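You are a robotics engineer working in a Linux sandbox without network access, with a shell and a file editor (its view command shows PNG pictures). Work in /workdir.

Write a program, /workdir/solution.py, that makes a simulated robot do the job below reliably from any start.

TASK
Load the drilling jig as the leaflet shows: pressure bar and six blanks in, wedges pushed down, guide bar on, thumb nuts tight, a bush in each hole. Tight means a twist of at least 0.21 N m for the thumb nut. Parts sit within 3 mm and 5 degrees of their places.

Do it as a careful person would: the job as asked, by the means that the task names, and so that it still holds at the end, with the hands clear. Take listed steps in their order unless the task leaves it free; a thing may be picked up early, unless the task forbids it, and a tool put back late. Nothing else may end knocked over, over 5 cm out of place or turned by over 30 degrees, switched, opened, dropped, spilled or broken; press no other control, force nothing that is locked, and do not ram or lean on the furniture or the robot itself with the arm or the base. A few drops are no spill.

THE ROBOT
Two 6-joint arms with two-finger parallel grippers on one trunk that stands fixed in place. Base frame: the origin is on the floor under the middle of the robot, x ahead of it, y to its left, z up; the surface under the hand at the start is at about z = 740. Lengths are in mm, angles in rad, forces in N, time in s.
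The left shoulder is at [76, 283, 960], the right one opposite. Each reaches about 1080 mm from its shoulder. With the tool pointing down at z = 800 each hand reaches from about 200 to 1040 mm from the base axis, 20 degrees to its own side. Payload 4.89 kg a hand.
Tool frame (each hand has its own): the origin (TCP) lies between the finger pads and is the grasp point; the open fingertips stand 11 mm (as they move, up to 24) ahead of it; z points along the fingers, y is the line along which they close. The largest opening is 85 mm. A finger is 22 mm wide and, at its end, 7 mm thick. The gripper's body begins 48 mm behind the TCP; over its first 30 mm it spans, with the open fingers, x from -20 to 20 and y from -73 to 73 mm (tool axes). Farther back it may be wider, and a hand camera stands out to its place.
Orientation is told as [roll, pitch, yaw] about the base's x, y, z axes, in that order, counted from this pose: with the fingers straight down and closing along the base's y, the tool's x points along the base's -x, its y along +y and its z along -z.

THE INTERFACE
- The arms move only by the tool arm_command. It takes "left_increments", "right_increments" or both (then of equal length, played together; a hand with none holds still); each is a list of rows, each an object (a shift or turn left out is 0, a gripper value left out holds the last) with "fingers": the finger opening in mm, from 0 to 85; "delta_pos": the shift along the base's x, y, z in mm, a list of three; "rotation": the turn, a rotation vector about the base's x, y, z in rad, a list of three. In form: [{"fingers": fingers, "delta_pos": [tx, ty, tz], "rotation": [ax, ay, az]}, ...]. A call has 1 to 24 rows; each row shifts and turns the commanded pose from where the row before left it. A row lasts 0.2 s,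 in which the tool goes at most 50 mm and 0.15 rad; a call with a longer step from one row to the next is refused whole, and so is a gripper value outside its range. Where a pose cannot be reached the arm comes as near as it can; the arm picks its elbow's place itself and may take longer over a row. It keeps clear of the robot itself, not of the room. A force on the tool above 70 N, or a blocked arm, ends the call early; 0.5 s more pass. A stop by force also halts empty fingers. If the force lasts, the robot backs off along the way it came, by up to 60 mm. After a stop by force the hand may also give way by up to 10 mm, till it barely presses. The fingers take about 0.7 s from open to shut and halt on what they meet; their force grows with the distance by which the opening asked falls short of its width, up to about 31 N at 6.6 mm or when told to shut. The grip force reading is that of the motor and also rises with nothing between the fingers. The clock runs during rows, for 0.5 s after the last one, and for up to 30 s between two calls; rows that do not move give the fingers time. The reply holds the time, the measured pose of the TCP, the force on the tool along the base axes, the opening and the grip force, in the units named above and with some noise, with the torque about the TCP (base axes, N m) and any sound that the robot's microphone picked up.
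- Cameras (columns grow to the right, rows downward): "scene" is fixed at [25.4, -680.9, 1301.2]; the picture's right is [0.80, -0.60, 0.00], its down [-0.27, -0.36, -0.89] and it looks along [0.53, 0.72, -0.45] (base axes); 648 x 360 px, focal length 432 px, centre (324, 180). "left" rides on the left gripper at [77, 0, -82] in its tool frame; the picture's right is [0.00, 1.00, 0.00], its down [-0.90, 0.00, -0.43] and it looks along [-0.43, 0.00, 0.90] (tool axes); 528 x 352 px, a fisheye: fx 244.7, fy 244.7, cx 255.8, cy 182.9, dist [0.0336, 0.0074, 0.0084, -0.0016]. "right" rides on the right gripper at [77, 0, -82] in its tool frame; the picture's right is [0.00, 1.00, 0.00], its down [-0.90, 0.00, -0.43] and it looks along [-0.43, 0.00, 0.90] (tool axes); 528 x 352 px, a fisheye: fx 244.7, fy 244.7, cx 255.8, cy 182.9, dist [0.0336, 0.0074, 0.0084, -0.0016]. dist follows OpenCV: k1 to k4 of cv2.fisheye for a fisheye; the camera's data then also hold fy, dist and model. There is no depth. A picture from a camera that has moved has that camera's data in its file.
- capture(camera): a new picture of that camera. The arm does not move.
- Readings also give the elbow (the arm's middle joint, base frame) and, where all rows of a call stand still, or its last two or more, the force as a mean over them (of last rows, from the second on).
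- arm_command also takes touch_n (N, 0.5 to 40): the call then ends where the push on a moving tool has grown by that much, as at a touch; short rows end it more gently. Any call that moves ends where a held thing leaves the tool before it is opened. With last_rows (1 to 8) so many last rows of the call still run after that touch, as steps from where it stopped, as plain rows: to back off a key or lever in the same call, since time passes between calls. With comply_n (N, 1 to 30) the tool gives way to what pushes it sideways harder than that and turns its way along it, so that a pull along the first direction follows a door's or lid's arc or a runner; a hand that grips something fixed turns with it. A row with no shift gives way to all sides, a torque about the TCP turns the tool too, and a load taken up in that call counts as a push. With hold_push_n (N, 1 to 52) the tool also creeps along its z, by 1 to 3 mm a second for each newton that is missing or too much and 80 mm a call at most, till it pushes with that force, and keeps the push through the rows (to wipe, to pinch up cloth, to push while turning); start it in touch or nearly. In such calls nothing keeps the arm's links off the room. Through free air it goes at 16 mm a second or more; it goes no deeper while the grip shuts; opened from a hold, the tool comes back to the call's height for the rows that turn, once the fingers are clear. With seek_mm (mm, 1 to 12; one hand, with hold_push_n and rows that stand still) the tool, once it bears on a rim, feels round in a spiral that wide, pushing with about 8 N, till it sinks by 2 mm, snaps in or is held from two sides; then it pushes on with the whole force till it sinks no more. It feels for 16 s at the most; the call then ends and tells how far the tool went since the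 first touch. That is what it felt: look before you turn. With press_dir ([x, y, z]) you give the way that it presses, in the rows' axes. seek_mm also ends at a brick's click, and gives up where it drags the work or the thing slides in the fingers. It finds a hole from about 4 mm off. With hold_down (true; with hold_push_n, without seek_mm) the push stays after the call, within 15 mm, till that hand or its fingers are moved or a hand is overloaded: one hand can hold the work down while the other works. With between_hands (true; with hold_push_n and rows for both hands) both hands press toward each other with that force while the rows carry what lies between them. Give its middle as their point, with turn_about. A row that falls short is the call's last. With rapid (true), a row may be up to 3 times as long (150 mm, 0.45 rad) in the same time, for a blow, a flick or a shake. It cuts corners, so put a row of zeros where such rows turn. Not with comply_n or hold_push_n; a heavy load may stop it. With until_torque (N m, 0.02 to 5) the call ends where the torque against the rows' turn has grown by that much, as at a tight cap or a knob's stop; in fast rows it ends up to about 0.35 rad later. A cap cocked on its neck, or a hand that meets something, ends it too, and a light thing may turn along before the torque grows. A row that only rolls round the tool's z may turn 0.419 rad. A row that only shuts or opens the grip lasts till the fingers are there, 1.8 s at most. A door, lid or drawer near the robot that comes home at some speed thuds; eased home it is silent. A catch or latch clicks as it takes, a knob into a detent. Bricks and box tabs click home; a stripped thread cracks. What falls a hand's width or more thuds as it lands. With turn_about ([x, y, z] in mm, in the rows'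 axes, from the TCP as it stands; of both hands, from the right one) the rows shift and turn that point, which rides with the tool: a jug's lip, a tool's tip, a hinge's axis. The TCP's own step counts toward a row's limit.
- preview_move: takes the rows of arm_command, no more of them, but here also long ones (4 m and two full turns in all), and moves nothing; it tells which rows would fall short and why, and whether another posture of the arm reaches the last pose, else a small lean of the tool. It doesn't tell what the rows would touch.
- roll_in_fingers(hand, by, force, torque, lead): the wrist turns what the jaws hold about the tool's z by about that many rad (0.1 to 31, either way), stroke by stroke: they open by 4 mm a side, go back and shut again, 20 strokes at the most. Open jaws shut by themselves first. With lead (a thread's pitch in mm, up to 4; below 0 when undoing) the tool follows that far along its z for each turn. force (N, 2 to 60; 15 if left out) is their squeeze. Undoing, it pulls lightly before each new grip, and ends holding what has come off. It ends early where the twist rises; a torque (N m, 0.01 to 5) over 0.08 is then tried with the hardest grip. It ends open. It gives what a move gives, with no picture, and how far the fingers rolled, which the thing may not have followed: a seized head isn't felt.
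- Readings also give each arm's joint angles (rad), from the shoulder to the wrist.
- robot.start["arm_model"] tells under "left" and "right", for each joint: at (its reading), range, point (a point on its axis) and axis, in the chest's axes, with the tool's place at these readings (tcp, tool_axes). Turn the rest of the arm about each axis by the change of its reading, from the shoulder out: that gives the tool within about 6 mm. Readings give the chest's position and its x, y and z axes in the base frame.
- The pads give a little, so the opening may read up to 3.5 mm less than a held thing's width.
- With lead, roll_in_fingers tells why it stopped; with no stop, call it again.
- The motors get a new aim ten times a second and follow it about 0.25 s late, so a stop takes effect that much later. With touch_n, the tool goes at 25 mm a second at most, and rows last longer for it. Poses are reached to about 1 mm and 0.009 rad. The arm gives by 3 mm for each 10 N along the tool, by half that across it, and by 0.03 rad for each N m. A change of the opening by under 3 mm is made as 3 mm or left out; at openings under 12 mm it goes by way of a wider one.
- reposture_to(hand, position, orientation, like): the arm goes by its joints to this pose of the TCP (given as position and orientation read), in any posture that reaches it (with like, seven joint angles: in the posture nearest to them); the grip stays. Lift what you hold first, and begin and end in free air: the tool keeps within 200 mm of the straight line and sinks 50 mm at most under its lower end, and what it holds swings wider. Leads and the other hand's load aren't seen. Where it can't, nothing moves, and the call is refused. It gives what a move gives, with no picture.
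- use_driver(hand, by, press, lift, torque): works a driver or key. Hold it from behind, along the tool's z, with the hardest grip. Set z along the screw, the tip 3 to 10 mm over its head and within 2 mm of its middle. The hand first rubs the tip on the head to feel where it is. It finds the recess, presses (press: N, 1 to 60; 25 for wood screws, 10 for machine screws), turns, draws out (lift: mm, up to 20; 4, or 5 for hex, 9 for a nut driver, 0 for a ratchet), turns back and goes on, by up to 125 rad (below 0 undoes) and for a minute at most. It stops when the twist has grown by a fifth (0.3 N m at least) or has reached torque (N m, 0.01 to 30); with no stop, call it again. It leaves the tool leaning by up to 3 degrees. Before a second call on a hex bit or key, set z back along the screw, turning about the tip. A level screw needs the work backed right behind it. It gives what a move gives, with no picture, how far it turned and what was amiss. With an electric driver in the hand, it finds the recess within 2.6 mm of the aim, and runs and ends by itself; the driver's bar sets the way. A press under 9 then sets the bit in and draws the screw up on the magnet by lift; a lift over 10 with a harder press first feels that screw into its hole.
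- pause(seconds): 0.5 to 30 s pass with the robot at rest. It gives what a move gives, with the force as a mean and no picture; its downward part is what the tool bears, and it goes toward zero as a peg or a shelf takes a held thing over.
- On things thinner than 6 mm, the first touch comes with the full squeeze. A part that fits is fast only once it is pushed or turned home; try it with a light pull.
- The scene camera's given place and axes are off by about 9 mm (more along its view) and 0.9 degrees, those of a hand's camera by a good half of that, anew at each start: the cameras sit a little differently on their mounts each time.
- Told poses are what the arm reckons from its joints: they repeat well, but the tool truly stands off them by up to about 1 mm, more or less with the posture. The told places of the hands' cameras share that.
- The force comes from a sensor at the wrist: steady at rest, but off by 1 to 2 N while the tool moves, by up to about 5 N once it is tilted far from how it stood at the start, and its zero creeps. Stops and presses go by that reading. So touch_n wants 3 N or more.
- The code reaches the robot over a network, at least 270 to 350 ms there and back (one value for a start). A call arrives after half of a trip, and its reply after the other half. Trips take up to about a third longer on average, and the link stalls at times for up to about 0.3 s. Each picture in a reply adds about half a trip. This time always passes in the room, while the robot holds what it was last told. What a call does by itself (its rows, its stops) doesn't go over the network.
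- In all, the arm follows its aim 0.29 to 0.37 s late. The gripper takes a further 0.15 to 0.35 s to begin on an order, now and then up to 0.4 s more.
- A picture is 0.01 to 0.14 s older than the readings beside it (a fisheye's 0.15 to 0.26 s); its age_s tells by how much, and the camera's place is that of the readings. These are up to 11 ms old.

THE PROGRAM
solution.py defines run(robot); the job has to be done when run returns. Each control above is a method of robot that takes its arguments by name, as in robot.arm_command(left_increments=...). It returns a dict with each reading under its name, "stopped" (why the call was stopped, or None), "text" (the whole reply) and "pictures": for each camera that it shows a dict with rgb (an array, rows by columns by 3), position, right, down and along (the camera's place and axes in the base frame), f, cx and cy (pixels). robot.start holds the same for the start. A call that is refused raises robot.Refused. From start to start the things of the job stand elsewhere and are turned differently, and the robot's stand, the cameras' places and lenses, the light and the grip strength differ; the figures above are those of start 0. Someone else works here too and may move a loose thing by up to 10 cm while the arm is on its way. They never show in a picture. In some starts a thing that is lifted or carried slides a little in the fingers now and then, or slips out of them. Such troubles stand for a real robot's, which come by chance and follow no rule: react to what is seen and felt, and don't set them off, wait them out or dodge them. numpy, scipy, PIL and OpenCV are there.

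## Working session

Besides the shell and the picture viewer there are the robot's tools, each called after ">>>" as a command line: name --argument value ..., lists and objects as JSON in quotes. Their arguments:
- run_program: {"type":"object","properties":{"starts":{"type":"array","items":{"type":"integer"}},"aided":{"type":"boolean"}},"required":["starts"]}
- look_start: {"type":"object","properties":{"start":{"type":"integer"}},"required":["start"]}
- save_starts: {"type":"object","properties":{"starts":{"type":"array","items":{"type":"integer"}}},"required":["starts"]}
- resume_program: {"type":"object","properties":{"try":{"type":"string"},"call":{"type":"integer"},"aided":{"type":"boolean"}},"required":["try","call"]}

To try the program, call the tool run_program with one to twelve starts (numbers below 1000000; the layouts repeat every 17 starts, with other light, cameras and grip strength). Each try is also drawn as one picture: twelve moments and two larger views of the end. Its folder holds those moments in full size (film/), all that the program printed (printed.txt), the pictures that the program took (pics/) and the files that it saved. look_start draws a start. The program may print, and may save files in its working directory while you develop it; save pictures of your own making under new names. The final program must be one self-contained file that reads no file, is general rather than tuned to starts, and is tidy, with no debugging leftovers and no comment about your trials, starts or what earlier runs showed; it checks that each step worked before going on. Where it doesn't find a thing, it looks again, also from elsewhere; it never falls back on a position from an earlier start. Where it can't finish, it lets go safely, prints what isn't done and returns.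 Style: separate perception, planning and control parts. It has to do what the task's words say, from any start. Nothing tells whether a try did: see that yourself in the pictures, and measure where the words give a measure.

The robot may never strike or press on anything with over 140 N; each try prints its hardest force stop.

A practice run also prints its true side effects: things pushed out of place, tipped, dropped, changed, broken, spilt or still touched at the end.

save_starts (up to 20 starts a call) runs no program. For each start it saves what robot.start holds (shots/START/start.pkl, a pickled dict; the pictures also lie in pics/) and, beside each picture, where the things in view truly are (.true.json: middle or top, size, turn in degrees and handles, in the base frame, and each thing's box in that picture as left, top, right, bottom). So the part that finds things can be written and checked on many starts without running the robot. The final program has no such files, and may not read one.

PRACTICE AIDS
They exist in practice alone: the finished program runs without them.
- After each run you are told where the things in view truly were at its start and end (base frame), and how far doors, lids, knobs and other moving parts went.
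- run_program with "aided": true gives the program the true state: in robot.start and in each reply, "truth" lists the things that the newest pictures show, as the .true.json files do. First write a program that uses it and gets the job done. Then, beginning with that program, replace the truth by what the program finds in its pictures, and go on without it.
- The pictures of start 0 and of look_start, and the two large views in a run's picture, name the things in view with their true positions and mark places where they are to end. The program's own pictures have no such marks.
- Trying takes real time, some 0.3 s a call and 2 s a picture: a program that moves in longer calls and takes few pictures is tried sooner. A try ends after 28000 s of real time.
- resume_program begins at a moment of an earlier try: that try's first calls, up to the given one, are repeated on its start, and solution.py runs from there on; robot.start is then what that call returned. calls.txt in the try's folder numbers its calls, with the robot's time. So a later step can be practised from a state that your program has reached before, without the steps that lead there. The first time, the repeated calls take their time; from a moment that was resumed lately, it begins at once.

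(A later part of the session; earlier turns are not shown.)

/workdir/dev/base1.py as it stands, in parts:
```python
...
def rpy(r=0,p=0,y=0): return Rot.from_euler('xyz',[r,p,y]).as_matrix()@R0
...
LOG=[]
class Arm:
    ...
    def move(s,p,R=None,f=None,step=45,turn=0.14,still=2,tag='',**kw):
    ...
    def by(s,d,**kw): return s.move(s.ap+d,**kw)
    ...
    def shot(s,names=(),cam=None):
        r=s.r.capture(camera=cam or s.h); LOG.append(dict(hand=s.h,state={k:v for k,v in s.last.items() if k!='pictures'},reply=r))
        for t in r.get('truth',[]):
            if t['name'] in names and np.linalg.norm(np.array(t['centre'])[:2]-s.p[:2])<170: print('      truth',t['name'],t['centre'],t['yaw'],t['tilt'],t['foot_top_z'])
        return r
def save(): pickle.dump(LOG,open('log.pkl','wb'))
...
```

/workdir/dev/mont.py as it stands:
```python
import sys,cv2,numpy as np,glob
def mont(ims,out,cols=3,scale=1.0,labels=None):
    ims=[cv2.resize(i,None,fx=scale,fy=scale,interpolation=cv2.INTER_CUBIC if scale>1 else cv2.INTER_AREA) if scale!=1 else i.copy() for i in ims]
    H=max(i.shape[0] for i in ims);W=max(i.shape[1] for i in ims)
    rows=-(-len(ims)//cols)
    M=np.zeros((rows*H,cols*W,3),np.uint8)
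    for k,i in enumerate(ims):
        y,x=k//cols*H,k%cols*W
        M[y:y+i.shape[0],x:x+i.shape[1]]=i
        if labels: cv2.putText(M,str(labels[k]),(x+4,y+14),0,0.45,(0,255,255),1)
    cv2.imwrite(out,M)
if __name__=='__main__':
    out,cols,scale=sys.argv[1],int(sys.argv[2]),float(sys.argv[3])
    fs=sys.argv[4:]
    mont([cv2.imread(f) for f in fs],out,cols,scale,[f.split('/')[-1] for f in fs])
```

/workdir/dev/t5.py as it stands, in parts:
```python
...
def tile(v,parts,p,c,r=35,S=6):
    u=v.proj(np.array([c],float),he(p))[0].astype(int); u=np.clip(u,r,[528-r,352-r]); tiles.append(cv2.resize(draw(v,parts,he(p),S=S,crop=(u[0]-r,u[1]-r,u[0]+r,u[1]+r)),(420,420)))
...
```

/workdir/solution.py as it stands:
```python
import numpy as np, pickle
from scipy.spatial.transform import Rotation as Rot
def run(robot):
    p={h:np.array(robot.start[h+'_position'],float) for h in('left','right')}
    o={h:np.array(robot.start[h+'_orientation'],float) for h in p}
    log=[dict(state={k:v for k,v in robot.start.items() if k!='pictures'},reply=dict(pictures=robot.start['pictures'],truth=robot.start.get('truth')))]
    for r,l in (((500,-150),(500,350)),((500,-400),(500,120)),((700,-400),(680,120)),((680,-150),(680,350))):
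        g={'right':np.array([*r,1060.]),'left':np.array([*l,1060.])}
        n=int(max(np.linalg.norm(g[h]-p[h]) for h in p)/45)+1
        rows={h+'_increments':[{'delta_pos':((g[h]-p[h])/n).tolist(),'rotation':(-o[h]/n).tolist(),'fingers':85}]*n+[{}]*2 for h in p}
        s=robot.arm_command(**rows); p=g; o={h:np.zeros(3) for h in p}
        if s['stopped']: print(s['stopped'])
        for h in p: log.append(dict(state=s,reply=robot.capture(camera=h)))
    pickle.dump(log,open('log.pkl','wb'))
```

View /workdir/v/a.png

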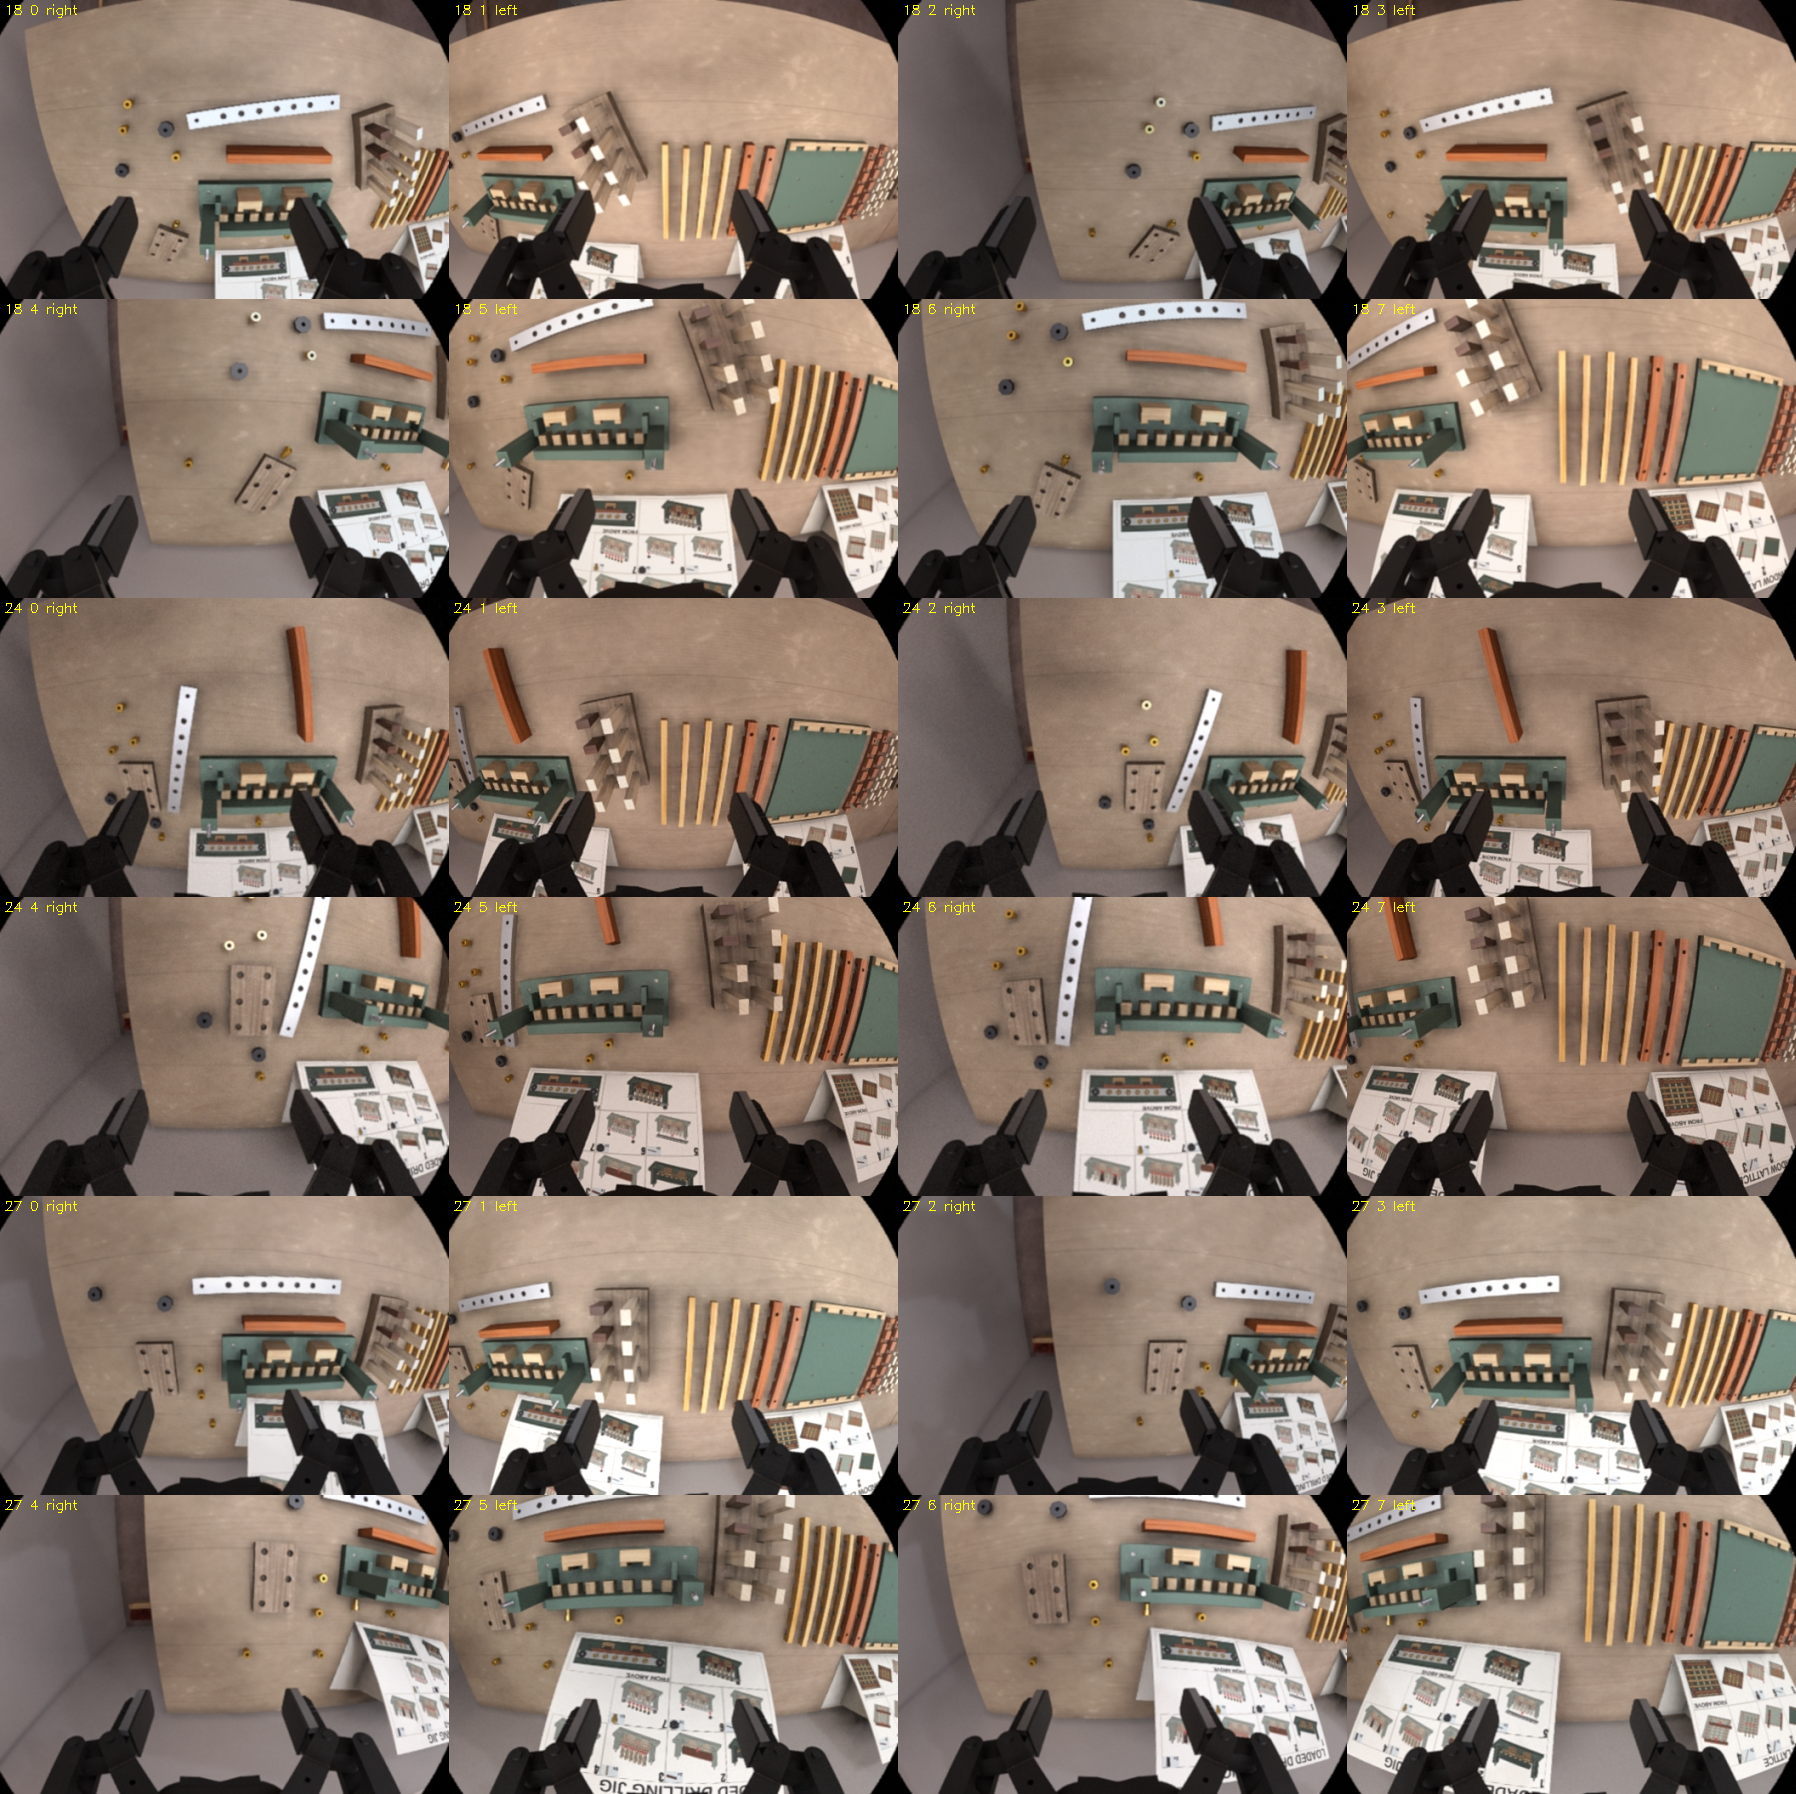

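```bash
mkdir -p /workdir/src; cd /workdir/src; cat > 1_geometry.py <<'EOF'
"""Load the drilling jig: pressure bar, blanks, wedges, guide bar, thumb nuts and bushes.

Sections: geometry, the things of the job, perception, planning, control, the job.
Lengths are in mm, angles in rad, forces in N; a pose is a 4 x 4 matrix in the base frame.
"""
import itertools
from collections import namedtuple
from dataclasses import dataclass, field, replace
from functools import cached_property, lru_cache

import cv2
import numpy as np
from scipy.spatial.transform import Rotation


class Trouble(Exception):
    """A step did not work."""


# ======================================================================================
# Geometry
# ======================================================================================

def frame(axes=np.eye(3), position=(0, 0, 0)):
    pose = np.eye(4)
    pose[:3, :3], pose[:3, 3] = axes, position
    return pose


def shift(x=0.0, y=0.0, z=0.0):
    return frame(position=(x, y, z))


def turn(x=0.0, y=0.0, z=0.0):
    """The pose of a rotation vector."""
    return frame(Rotation.from_rotvec((x, y, z)).as_matrix())


def inverse(pose):
    return frame(pose[:3, :3].T, -pose[:3, :3].T @ pose[:3, 3])


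def carry(pose, points):
    return np.asarray(points, float) @ pose[:3, :3].T + pose[:3, 3]


def rotation_vector(axes):
    return Rotation.from_matrix(axes).as_rotvec()


def nudge(pose, twist, about):
    """The pose shifted by twist[:3] and turned by twist[3:], in and about the frame `about`."""
    return about @ shift(*twist[:3]) @ turn(*twist[3:]) @ inverse(about) @ pose


def unit(vectors):
    return vectors / (np.linalg.norm(vectors, axis=-1, keepdims=True) + 1e-12)


def angle_between(a, b):
    return float(np.arccos(np.clip(unit(np.asarray(a, float)) @ unit(np.asarray(b, float)), -1, 1)))


def wrap(angle):
    return (angle + np.pi) % (2 * np.pi) - np.pi


# A convex piece spans two rings of corners. Its style tells which edges show: all of them
# ("flat"), the rims and the outline ("round"), or only the upper rim ("hole").
Piece = namedtuple("Piece", "low high style", defaults=["flat"])


def rectangle(xs, ys, z):
    (x0, x1), (y0, y1) = sorted(xs), sorted(ys)
    return np.array([[x0, y0, z], [x1, y0, z], [x1, y1, z], [x0, y1, z]], float)


def ring(radius, z, x=0.0, y=0.0, corners=24):
    angles = (np.arange(corners) + 0.5) * 2 * np.pi / corners
    return np.c_[x + radius * np.cos(angles), y + radius * np.sin(angles), np.full(corners, z)]


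def box(xs, ys, zs):
    return Piece(rectangle(xs, ys, zs[0]), rectangle(xs, ys, zs[1]))


def drum(radius, zs, x=0.0, y=0.0):
    return Piece(ring(radius, zs[0], x, y), ring(radius, zs[1], x, y), "round")


def hole(radius, z, x=0.0, y=0.0):
    """The rim of a hole in a level face; a face at z <= 0 looks down."""
    lift = 0.01 if z > 0 else -0.01
    return Piece(ring(radius, z - lift, x, y), ring(radius, z + lift, x, y), "hole")


def _spread(start, end, step):
    """Fractions that put points about `step` apart between two points."""
    count = max(1, int(round(np.linalg.norm(end - start) / step)))
    return (np.arange(count)[:, None] + 0.5) / count


def _plane(corners, inside):
    middle = corners.mean(0)
    normal = unit(np.cross(corners - middle, np.roll(corners, -1, 0) - middle).sum(0))
    normal *= np.sign(normal @ (middle - inside))
    return np.r_[normal, normal @ middle]


class Shape:
    """A solid of convex pieces, with points spread along its edges and over its faces."""

    def __init__(self, pieces, step=1.5):
        self.pieces, self.step = pieces, step
        self.solids = [piece for piece in pieces if piece.style != "hole"]
        self.corners = np.vstack([np.vstack(piece[:2]) for piece in pieces])
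        self.middle = (self.corners.min(0) + self.corners.max(0)) / 2
        self.radius = np.linalg.norm(self.corners - self.middle, axis=1).max()
        self.faces = [self._faces(piece) for piece in self.solids]
        self.planes = np.vstack(self.faces)
        self.first_plane = np.cumsum([0] + [len(faces) for faces in self.faces[:-1]])

    @staticmethod
    def _faces(piece):
        """The planes of a piece: its two caps, then its sides."""
        low, high = piece[:2]
        sides = np.stack([low, np.roll(low, -1, 0), np.roll(high, -1, 0), high], 1)
        inside = (low.mean(0) + high.mean(0)) / 2
        return np.array([_plane(corners, inside) for corners in [low, high, *sides]])

    @cached_property
    def edges(self):
        """Edge points: place, direction, the two faces that meet there, and whether it is smooth."""
        rows = []
        for piece in self.pieces:
            (low, high, style), faces = piece, self._faces(piece)
            for i in range(len(low)):
                side, before = faces[2 + i], faces[2 + (i - 1) % len(low)]
                j = (i + 1) % len(low)
                lines = [(high[i], high[j], faces[1], faces[1] if style == "hole" else side, False)]
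                if style != "hole":
                    lines += [(low[i], low[j], faces[0], side, False),
                              (low[i], high[i], side, before, style == "round")]
                for start, end, *meeting in lines:
                    rows += [(start + t * (end - start), unit(end - start), *meeting)
                             for t in _spread(start, end, self.step)]
        return [np.array(column) for column in zip(*rows)]

    @cached_property
    def skin(self):
        """Points on the faces, with their outward normals."""
        points, normals = [], []
        for (low, high, _), faces in zip(self.solids, self.faces):
            for i in range(len(low)):
                j = (i + 1) % len(low)
                patches = [(low[i], low[j], low.mean(0), low.mean(0), faces[0]),
                           (high[i], high[j], high.mean(0), high.mean(0), faces[1]),
                           (low[i], low[j], high[i], high[j], faces[2 + i])]
                for a, b, c, d, plane in patches:
                    for t in _spread((a + b) / 2, (c + d) / 2, 2 * self.step):
                        start, end = a + t * (c - a), b + t * (d - b)
                        points.append(start + _spread(start, end, 2 * self.step) * (end - start))
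                        normals.append(np.tile(plane[:3], (len(points[-1]), 1)))
        return np.vstack(points), np.vstack(normals)

    def hides(self, points, eye):
        """Which points the solid hides from the eye (both in its own frame)."""
        hidden = np.zeros(len(points), bool)
        sight = points - eye
        along = np.clip(sight @ (self.middle - eye) / (sight ** 2).sum(1), 0, 1)
        near = np.linalg.norm(eye + along[:, None] * sight - self.middle, axis=1) < self.radius
        if near.any():
            normals, offsets = self.planes[:, :3], self.planes[:, 3] - 0.15
            at_eye, at_point = normals @ eye - offsets, points[near] @ normals.T - offsets
            crossing = at_eye / (at_eye - at_point + 1e-12)
            enter = np.where(at_eye > 0, np.where(at_point > 0, 2, crossing), 0)
            leave = np.where((at_point > 0) & (at_eye <= 0), crossing, 1)
            hidden[near] = (np.maximum.reduceat(enter, self.first_plane, 1)
                            < np.minimum.reduceat(leave, self.first_plane, 1)).any(1)
        return hidden
EOF
cd /workdir; cat > dev/ex13.py <<'EOF'
def run(robot):
    R=Arm(robot,'right');L=Arm(robot,'left')
    R.show=L.show=lambda *a:None
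    # left camera looks sideways at the right hand
    L.move([480,190,1020],rpy(-1.1,0,0)); 
    for yaw,w in((0,30),(np.pi/2,30),(np.pi/4,30),(np.pi/2,18),(np.pi/2,46)):
        R.move([450,-120,900],rpy(0,0,yaw),f=w,still=4); L.by([0,0,0]); L.shot(); LOG[-1]['other']={k:v for k,v in R.last.items() if k!='pictures'}
    save()
EOF
cat dev/base1.py dev/ex13.py > solution.py
```

```text
(no output)
```

>>> run_program --starts '[0]' --aided true

```text
start 0: the program ran to its end; ended at 29 s after 16 calls; force stops 0; side effects: none; picture: runs/020_start0/film.png
truly, at the start (base frame, mm): pressure bar middle [468.0, 87.0, 765.0], turned 129.0 degrees; guide bar middle [622.0, -196.0, 748.0], turned -4.0 degrees; slat blank middle [474.0, 284.0, 806.0], turned -88.0 degrees; slat blank middle [522.0, 286.0, 806.0], turned -88.0 degrees; slat blank middle [570.0, 288.0, 806.0], turned -88.0 degrees; slat blank middle [618.0, 290.0, 806.0], turned -88.0 degrees; slat blank middle [572.0, 232.0, 806.0], turned -88.0 degrees; slat blank middle [620.0, 234.0, 806.0], turned -88.0 degrees; clamping wedge middle [476.0, 228.0, 786.0], turned -88.0 degrees; clamping wedge middle [524.0, 230.0, 786.0], turned -88.0 degrees; drill bush middle [439.0, -156.0, 753.0], turned 138.0 degrees; drill bush middle [489.0, -317.0, 753.0], turned -161.0 degrees; drill bush middle [448.0, -48.0, 753.0], turned -61.0 degrees; drill bush middle [471.0, -99.0, 753.0], turned -25.0 degrees; drill bush middle [722.0, 66.0, 753.0], turned -86.0 degrees; drill bush middle [762.0, -309.0, 753.0], turned -112.0 degrees
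truly, at the end (base frame, mm): pressure bar middle [468.0, 87.0, 765.0], turned 129.0 degrees; guide bar middle [622.0, -196.0, 748.0], turned -4.0 degrees; slat blank middle [474.0, 284.0, 806.0], turned -88.0 degrees; slat blank middle [522.0, 286.0, 806.0], turned -88.0 degrees; slat blank middle [570.0, 288.0, 806.0], turned -88.0 degrees; slat blank middle [618.0, 290.0, 806.0], turned -88.0 degrees; slat blank middle [572.0, 232.0, 806.0], turned -88.0 degrees; slat blank middle [620.0, 234.0, 806.0], turned -88.0 degrees; clamping wedge middle [476.0, 228.0, 786.0], turned -88.0 degrees; clamping wedge middle [524.0, 230.0, 786.0], turned -88.0 degrees; drill bush middle [439.0, -156.0, 753.0], turned 138.0 degrees; drill bush middle [489.0, -317.0, 753.0], turned -161.0 degrees; drill bush middle [448.0, -48.0, 753.0], turned -61.0 degrees; drill bush middle [471.0, -99.0, 753.0], turned -25.0 degrees; drill bush middle [762.0, -309.0, 753.0], turned -112.0 degrees; thumb nut middle [857.0, -242.0, 750.0], turned -161.0 degrees
```

```bash
cd /workdir; python3 dev/mont.py v/a.png 3 1.2 $(ls runs/020_start0/pics/*left.png | tail -5)
```

```text
(no output)
```

View /workdir/v/a.png

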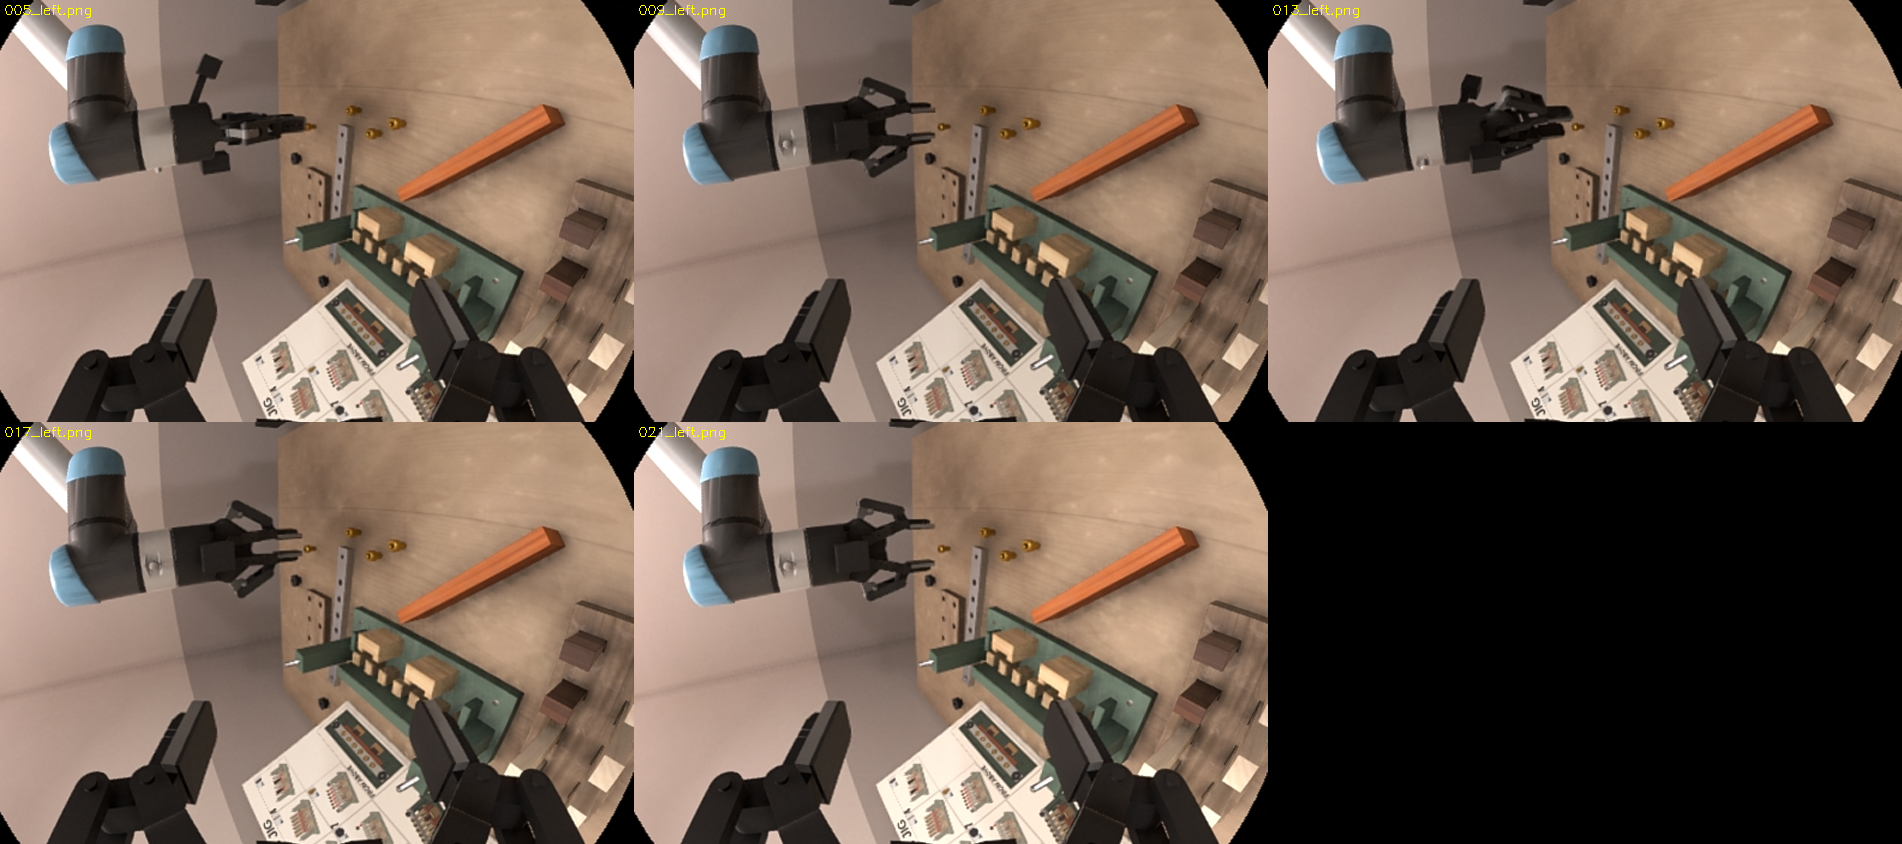

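```bash
cd /workdir; ls; ls src dev runs shots | head -120; cat src/1_geometry.py
```

```text
dev
pics
runs
shots
solution.py
src
start0
v
dev:
base0.py
base1.py
ex1.py
ex10.py
ex11.py
ex12.py
ex13.py
ex2.py
ex3.py
ex4.py
ex5.py
ex6.py
ex7.py
ex8.py
ex9.py
jigm.py
meas.py
mont.py
p0.pkl
p1.pkl
p2.pkl
p3.pkl
t1.py
t2.py
t3.py
t4.py
t5.py
t6.py
t7.py

runs:
002_start2
003_start0
004_start0
005_start0
006_start0
007_start0
008_start0
009_start0
010_start0
011_start0
012_start0
013_start0
014_start0
015_start0
016_start0
017_start0
018_start17
018_start18
018_start19
018_start20
018_start21
018_start22
018_start23
018_start24
018_start25
018_start26
018_start27
018_start28
019_start29
019_start30
019_start31
019_start32
019_start33
020_start0

shots:
0
1
10
11
12
13
14
15
16
2
3
4
5
6
7
8
9

src:
1_geometry.py
"""Load the drilling jig: pressure bar, blanks, wedges, guide bar, thumb nuts and bushes.

Sections: geometry, the things of the job, perception, planning, control, the job.
Lengths are in mm, angles in rad, forces in N; a pose is a 4 x 4 matrix in the base frame.
"""
import itertools
from collections import namedtuple
from dataclasses import dataclass, field, replace
from functools import cached_property, lru_cache

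import cv2
import numpy as np
from scipy.spatial.transform import Rotation


class Trouble(Exception):
    """A step did not work."""


# ======================================================================================
# Geometry
# ======================================================================================

def frame(axes=np.eye(3), position=(0, 0, 0)):
    pose = np.eye(4)
    pose[:3, :3], pose[:3, 3] = axes, position
    return pose


def shift(x=0.0, y=0.0, z=0.0):
    return frame(position=(x, y, z))


def turn(x=0.0, y=0.0, z=0.0):
    """The pose of a rotation vector."""
    return frame(Rotation.from_rotvec((x, y, z)).as_matrix())


def inverse(pose):
    return frame(pose[:3, :3].T, -pose[:3, :3].T @ pose[:3, 3])


def carry(pose, points):
    return np.asarray(points, float) @ pose[:3, :3].T + pose[:3, 3]


def rotation_vector(axes):
    return Rotation.from_matrix(axes).as_rotvec()


def nudge(pose, twist, about):
    """The pose shifted by twist[:3] and turned by twist[3:], in and about the frame `about`."""
    return about @ shift(*twist[:3]) @ turn(*twist[3:]) @ inverse(about) @ pose


def unit(vectors):
    return vectors / (np.linalg.norm(vectors, axis=-1, keepdims=True) + 1e-12)


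def angle_between(a, b):
    return float(np.arccos(np.clip(unit(np.asarray(a, float)) @ unit(np.asarray(b, float)), -1, 1)))


def wrap(angle):
    return (angle + np.pi) % (2 * np.pi) - np.pi


# A convex piece spans two rings of corners. Its style tells which edges show: all of them
# ("flat"), the rims and the outline ("round"), or only the upper rim ("hole").
Piece = namedtuple("Piece", "low high style", defaults=["flat"])


def rectangle(xs, ys, z):
    (x0, x1), (y0, y1) = sorted(xs), sorted(ys)
    return np.array([[x0, y0, z], [x1, y0, z], [x1, y1, z], [x0, y1, z]], float)


def ring(radius, z, x=0.0, y=0.0, corners=24):
    angles = (np.arange(corners) + 0.5) * 2 * np.pi / corners
    return np.c_[x + radius * np.cos(angles), y + radius * np.sin(angles), np.full(corners, z)]


def box(xs, ys, zs):
    return Piece(rectangle(xs, ys, zs[0]), rectangle(xs, ys, zs[1]))


def drum(radius, zs, x=0.0, y=0.0):
    return Piece(ring(radius, zs[0], x, y), ring(radius, zs[1], x, y), "round")


def hole(radius, z, x=0.0, y=0.0):
    """The rim of a hole in a level face; a face at z <= 0 looks down."""
    lift = 0.01 if z > 0 else -0.01
    return Piece(ring(radius, z - lift, x, y), ring(radius, z + lift, x, y), "hole")


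def _spread(start, end, step):
    """Fractions that put points about `step` apart between two points."""
    count = max(1, int(round(np.linalg.norm(end - start) / step)))
    return (np.arange(count)[:, None] + 0.5) / count


def _plane(corners, inside):
    middle = corners.mean(0)
    normal = unit(np.cross(corners - middle, np.roll(corners, -1, 0) - middle).sum(0))
    normal *= np.sign(normal @ (middle - inside))
    return np.r_[normal, normal @ middle]


class Shape:
    """A solid of convex pieces, with points spread along its edges and over its faces."""

    def __init__(self, pieces, step=1.5):
        self.pieces, self.step = pieces, step
        self.solids = [piece for piece in pieces if piece.style != "hole"]
        self.corners = np.vstack([np.vstack(piece[:2]) for piece in pieces])
        self.middle = (self.corners.min(0) + self.corners.max(0)) / 2
        self.radius = np.linalg.norm(self.corners - self.middle, axis=1).max()
        self.faces = [self._faces(piece) for piece in self.solids]
        self.planes = np.vstack(self.faces)
        self.first_plane = np.cumsum([0] + [len(faces) for faces in self.faces[:-1]])

    @staticmethod
    def _faces(piece):
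        """The planes of a piece: its two caps, then its sides."""
        low, high = piece[:2]
        sides = np.stack([low, np.roll(low, -1, 0), np.roll(high, -1, 0), high], 1)
        inside = (low.mean(0) + high.mean(0)) / 2
        return np.array([_plane(corners, inside) for corners in [low, high, *sides]])

    @cached_property
    def edges(self):
        """Edge points: place, direction, the two faces that meet there, and whether it is smooth."""
        rows = []
        for piece in self.pieces:
            (low, high, style), faces = piece, self._faces(piece)
            for i in range(len(low)):
                side, before = faces[2 + i], faces[2 + (i - 1) % len(low)]
                j = (i + 1) % len(low)
                lines = [(high[i], high[j], faces[1], faces[1] if style == "hole" else side, False)]
                if style != "hole":
                    lines += [(low[i], low[j], faces[0], side, False),
                              (low[i], high[i], side, before, style == "round")]
                for start, end, *meeting in lines:
                    rows += [(start + t * (end - start), unit(end - start), *meeting)
                             for t in _spread(start, end, self.step)]
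        return [np.array(column) for column in zip(*rows)]

    @cached_property
    def skin(self):
        """Points on the faces, with their outward normals."""
        points, normals = [], []
        for (low, high, _), faces in zip(self.solids, self.faces):
            for i in range(len(low)):
                j = (i + 1) % len(low)
                patches = [(low[i], low[j], low.mean(0), low.mean(0), faces[0]),
                           (high[i], high[j], high.mean(0), high.mean(0), faces[1]),
                           (low[i], low[j], high[i], high[j], faces[2 + i])]
                for a, b, c, d, plane in patches:
                    for t in _spread((a + b) / 2, (c + d) / 2, 2 * self.step):
                        start, end = a + t * (c - a), b + t * (d - b)
                        points.append(start + _spread(start, end, 2 * self.step) * (end - start))
                        normals.append(np.tile(plane[:3], (len(points[-1]), 1)))
        return np.vstack(points), np.vstack(normals)

    def hides(self, points, eye):
        """Which points the solid hides from the eye (both in its own frame)."""
        hidden = np.zeros(len(points), bool)
        sight = points - eye
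        along = np.clip(sight @ (self.middle - eye) / (sight ** 2).sum(1), 0, 1)
        near = np.linalg.norm(eye + along[:, None] * sight - self.middle, axis=1) < self.radius
        if near.any():
            normals, offsets = self.planes[:, :3], self.planes[:, 3] - 0.15
            at_eye, at_point = normals @ eye - offsets, points[near] @ normals.T - offsets
            crossing = at_eye / (at_eye - at_point + 1e-12)
            enter = np.where(at_eye > 0, np.where(at_point > 0, 2, crossing), 0)
            leave = np.where((at_point > 0) & (at_eye <= 0), crossing, 1)
            hidden[near] = (np.maximum.reduceat(enter, self.first_plane, 1)
                            < np.minimum.reduceat(leave, self.first_plane, 1)).any(1)
        return hidden
```

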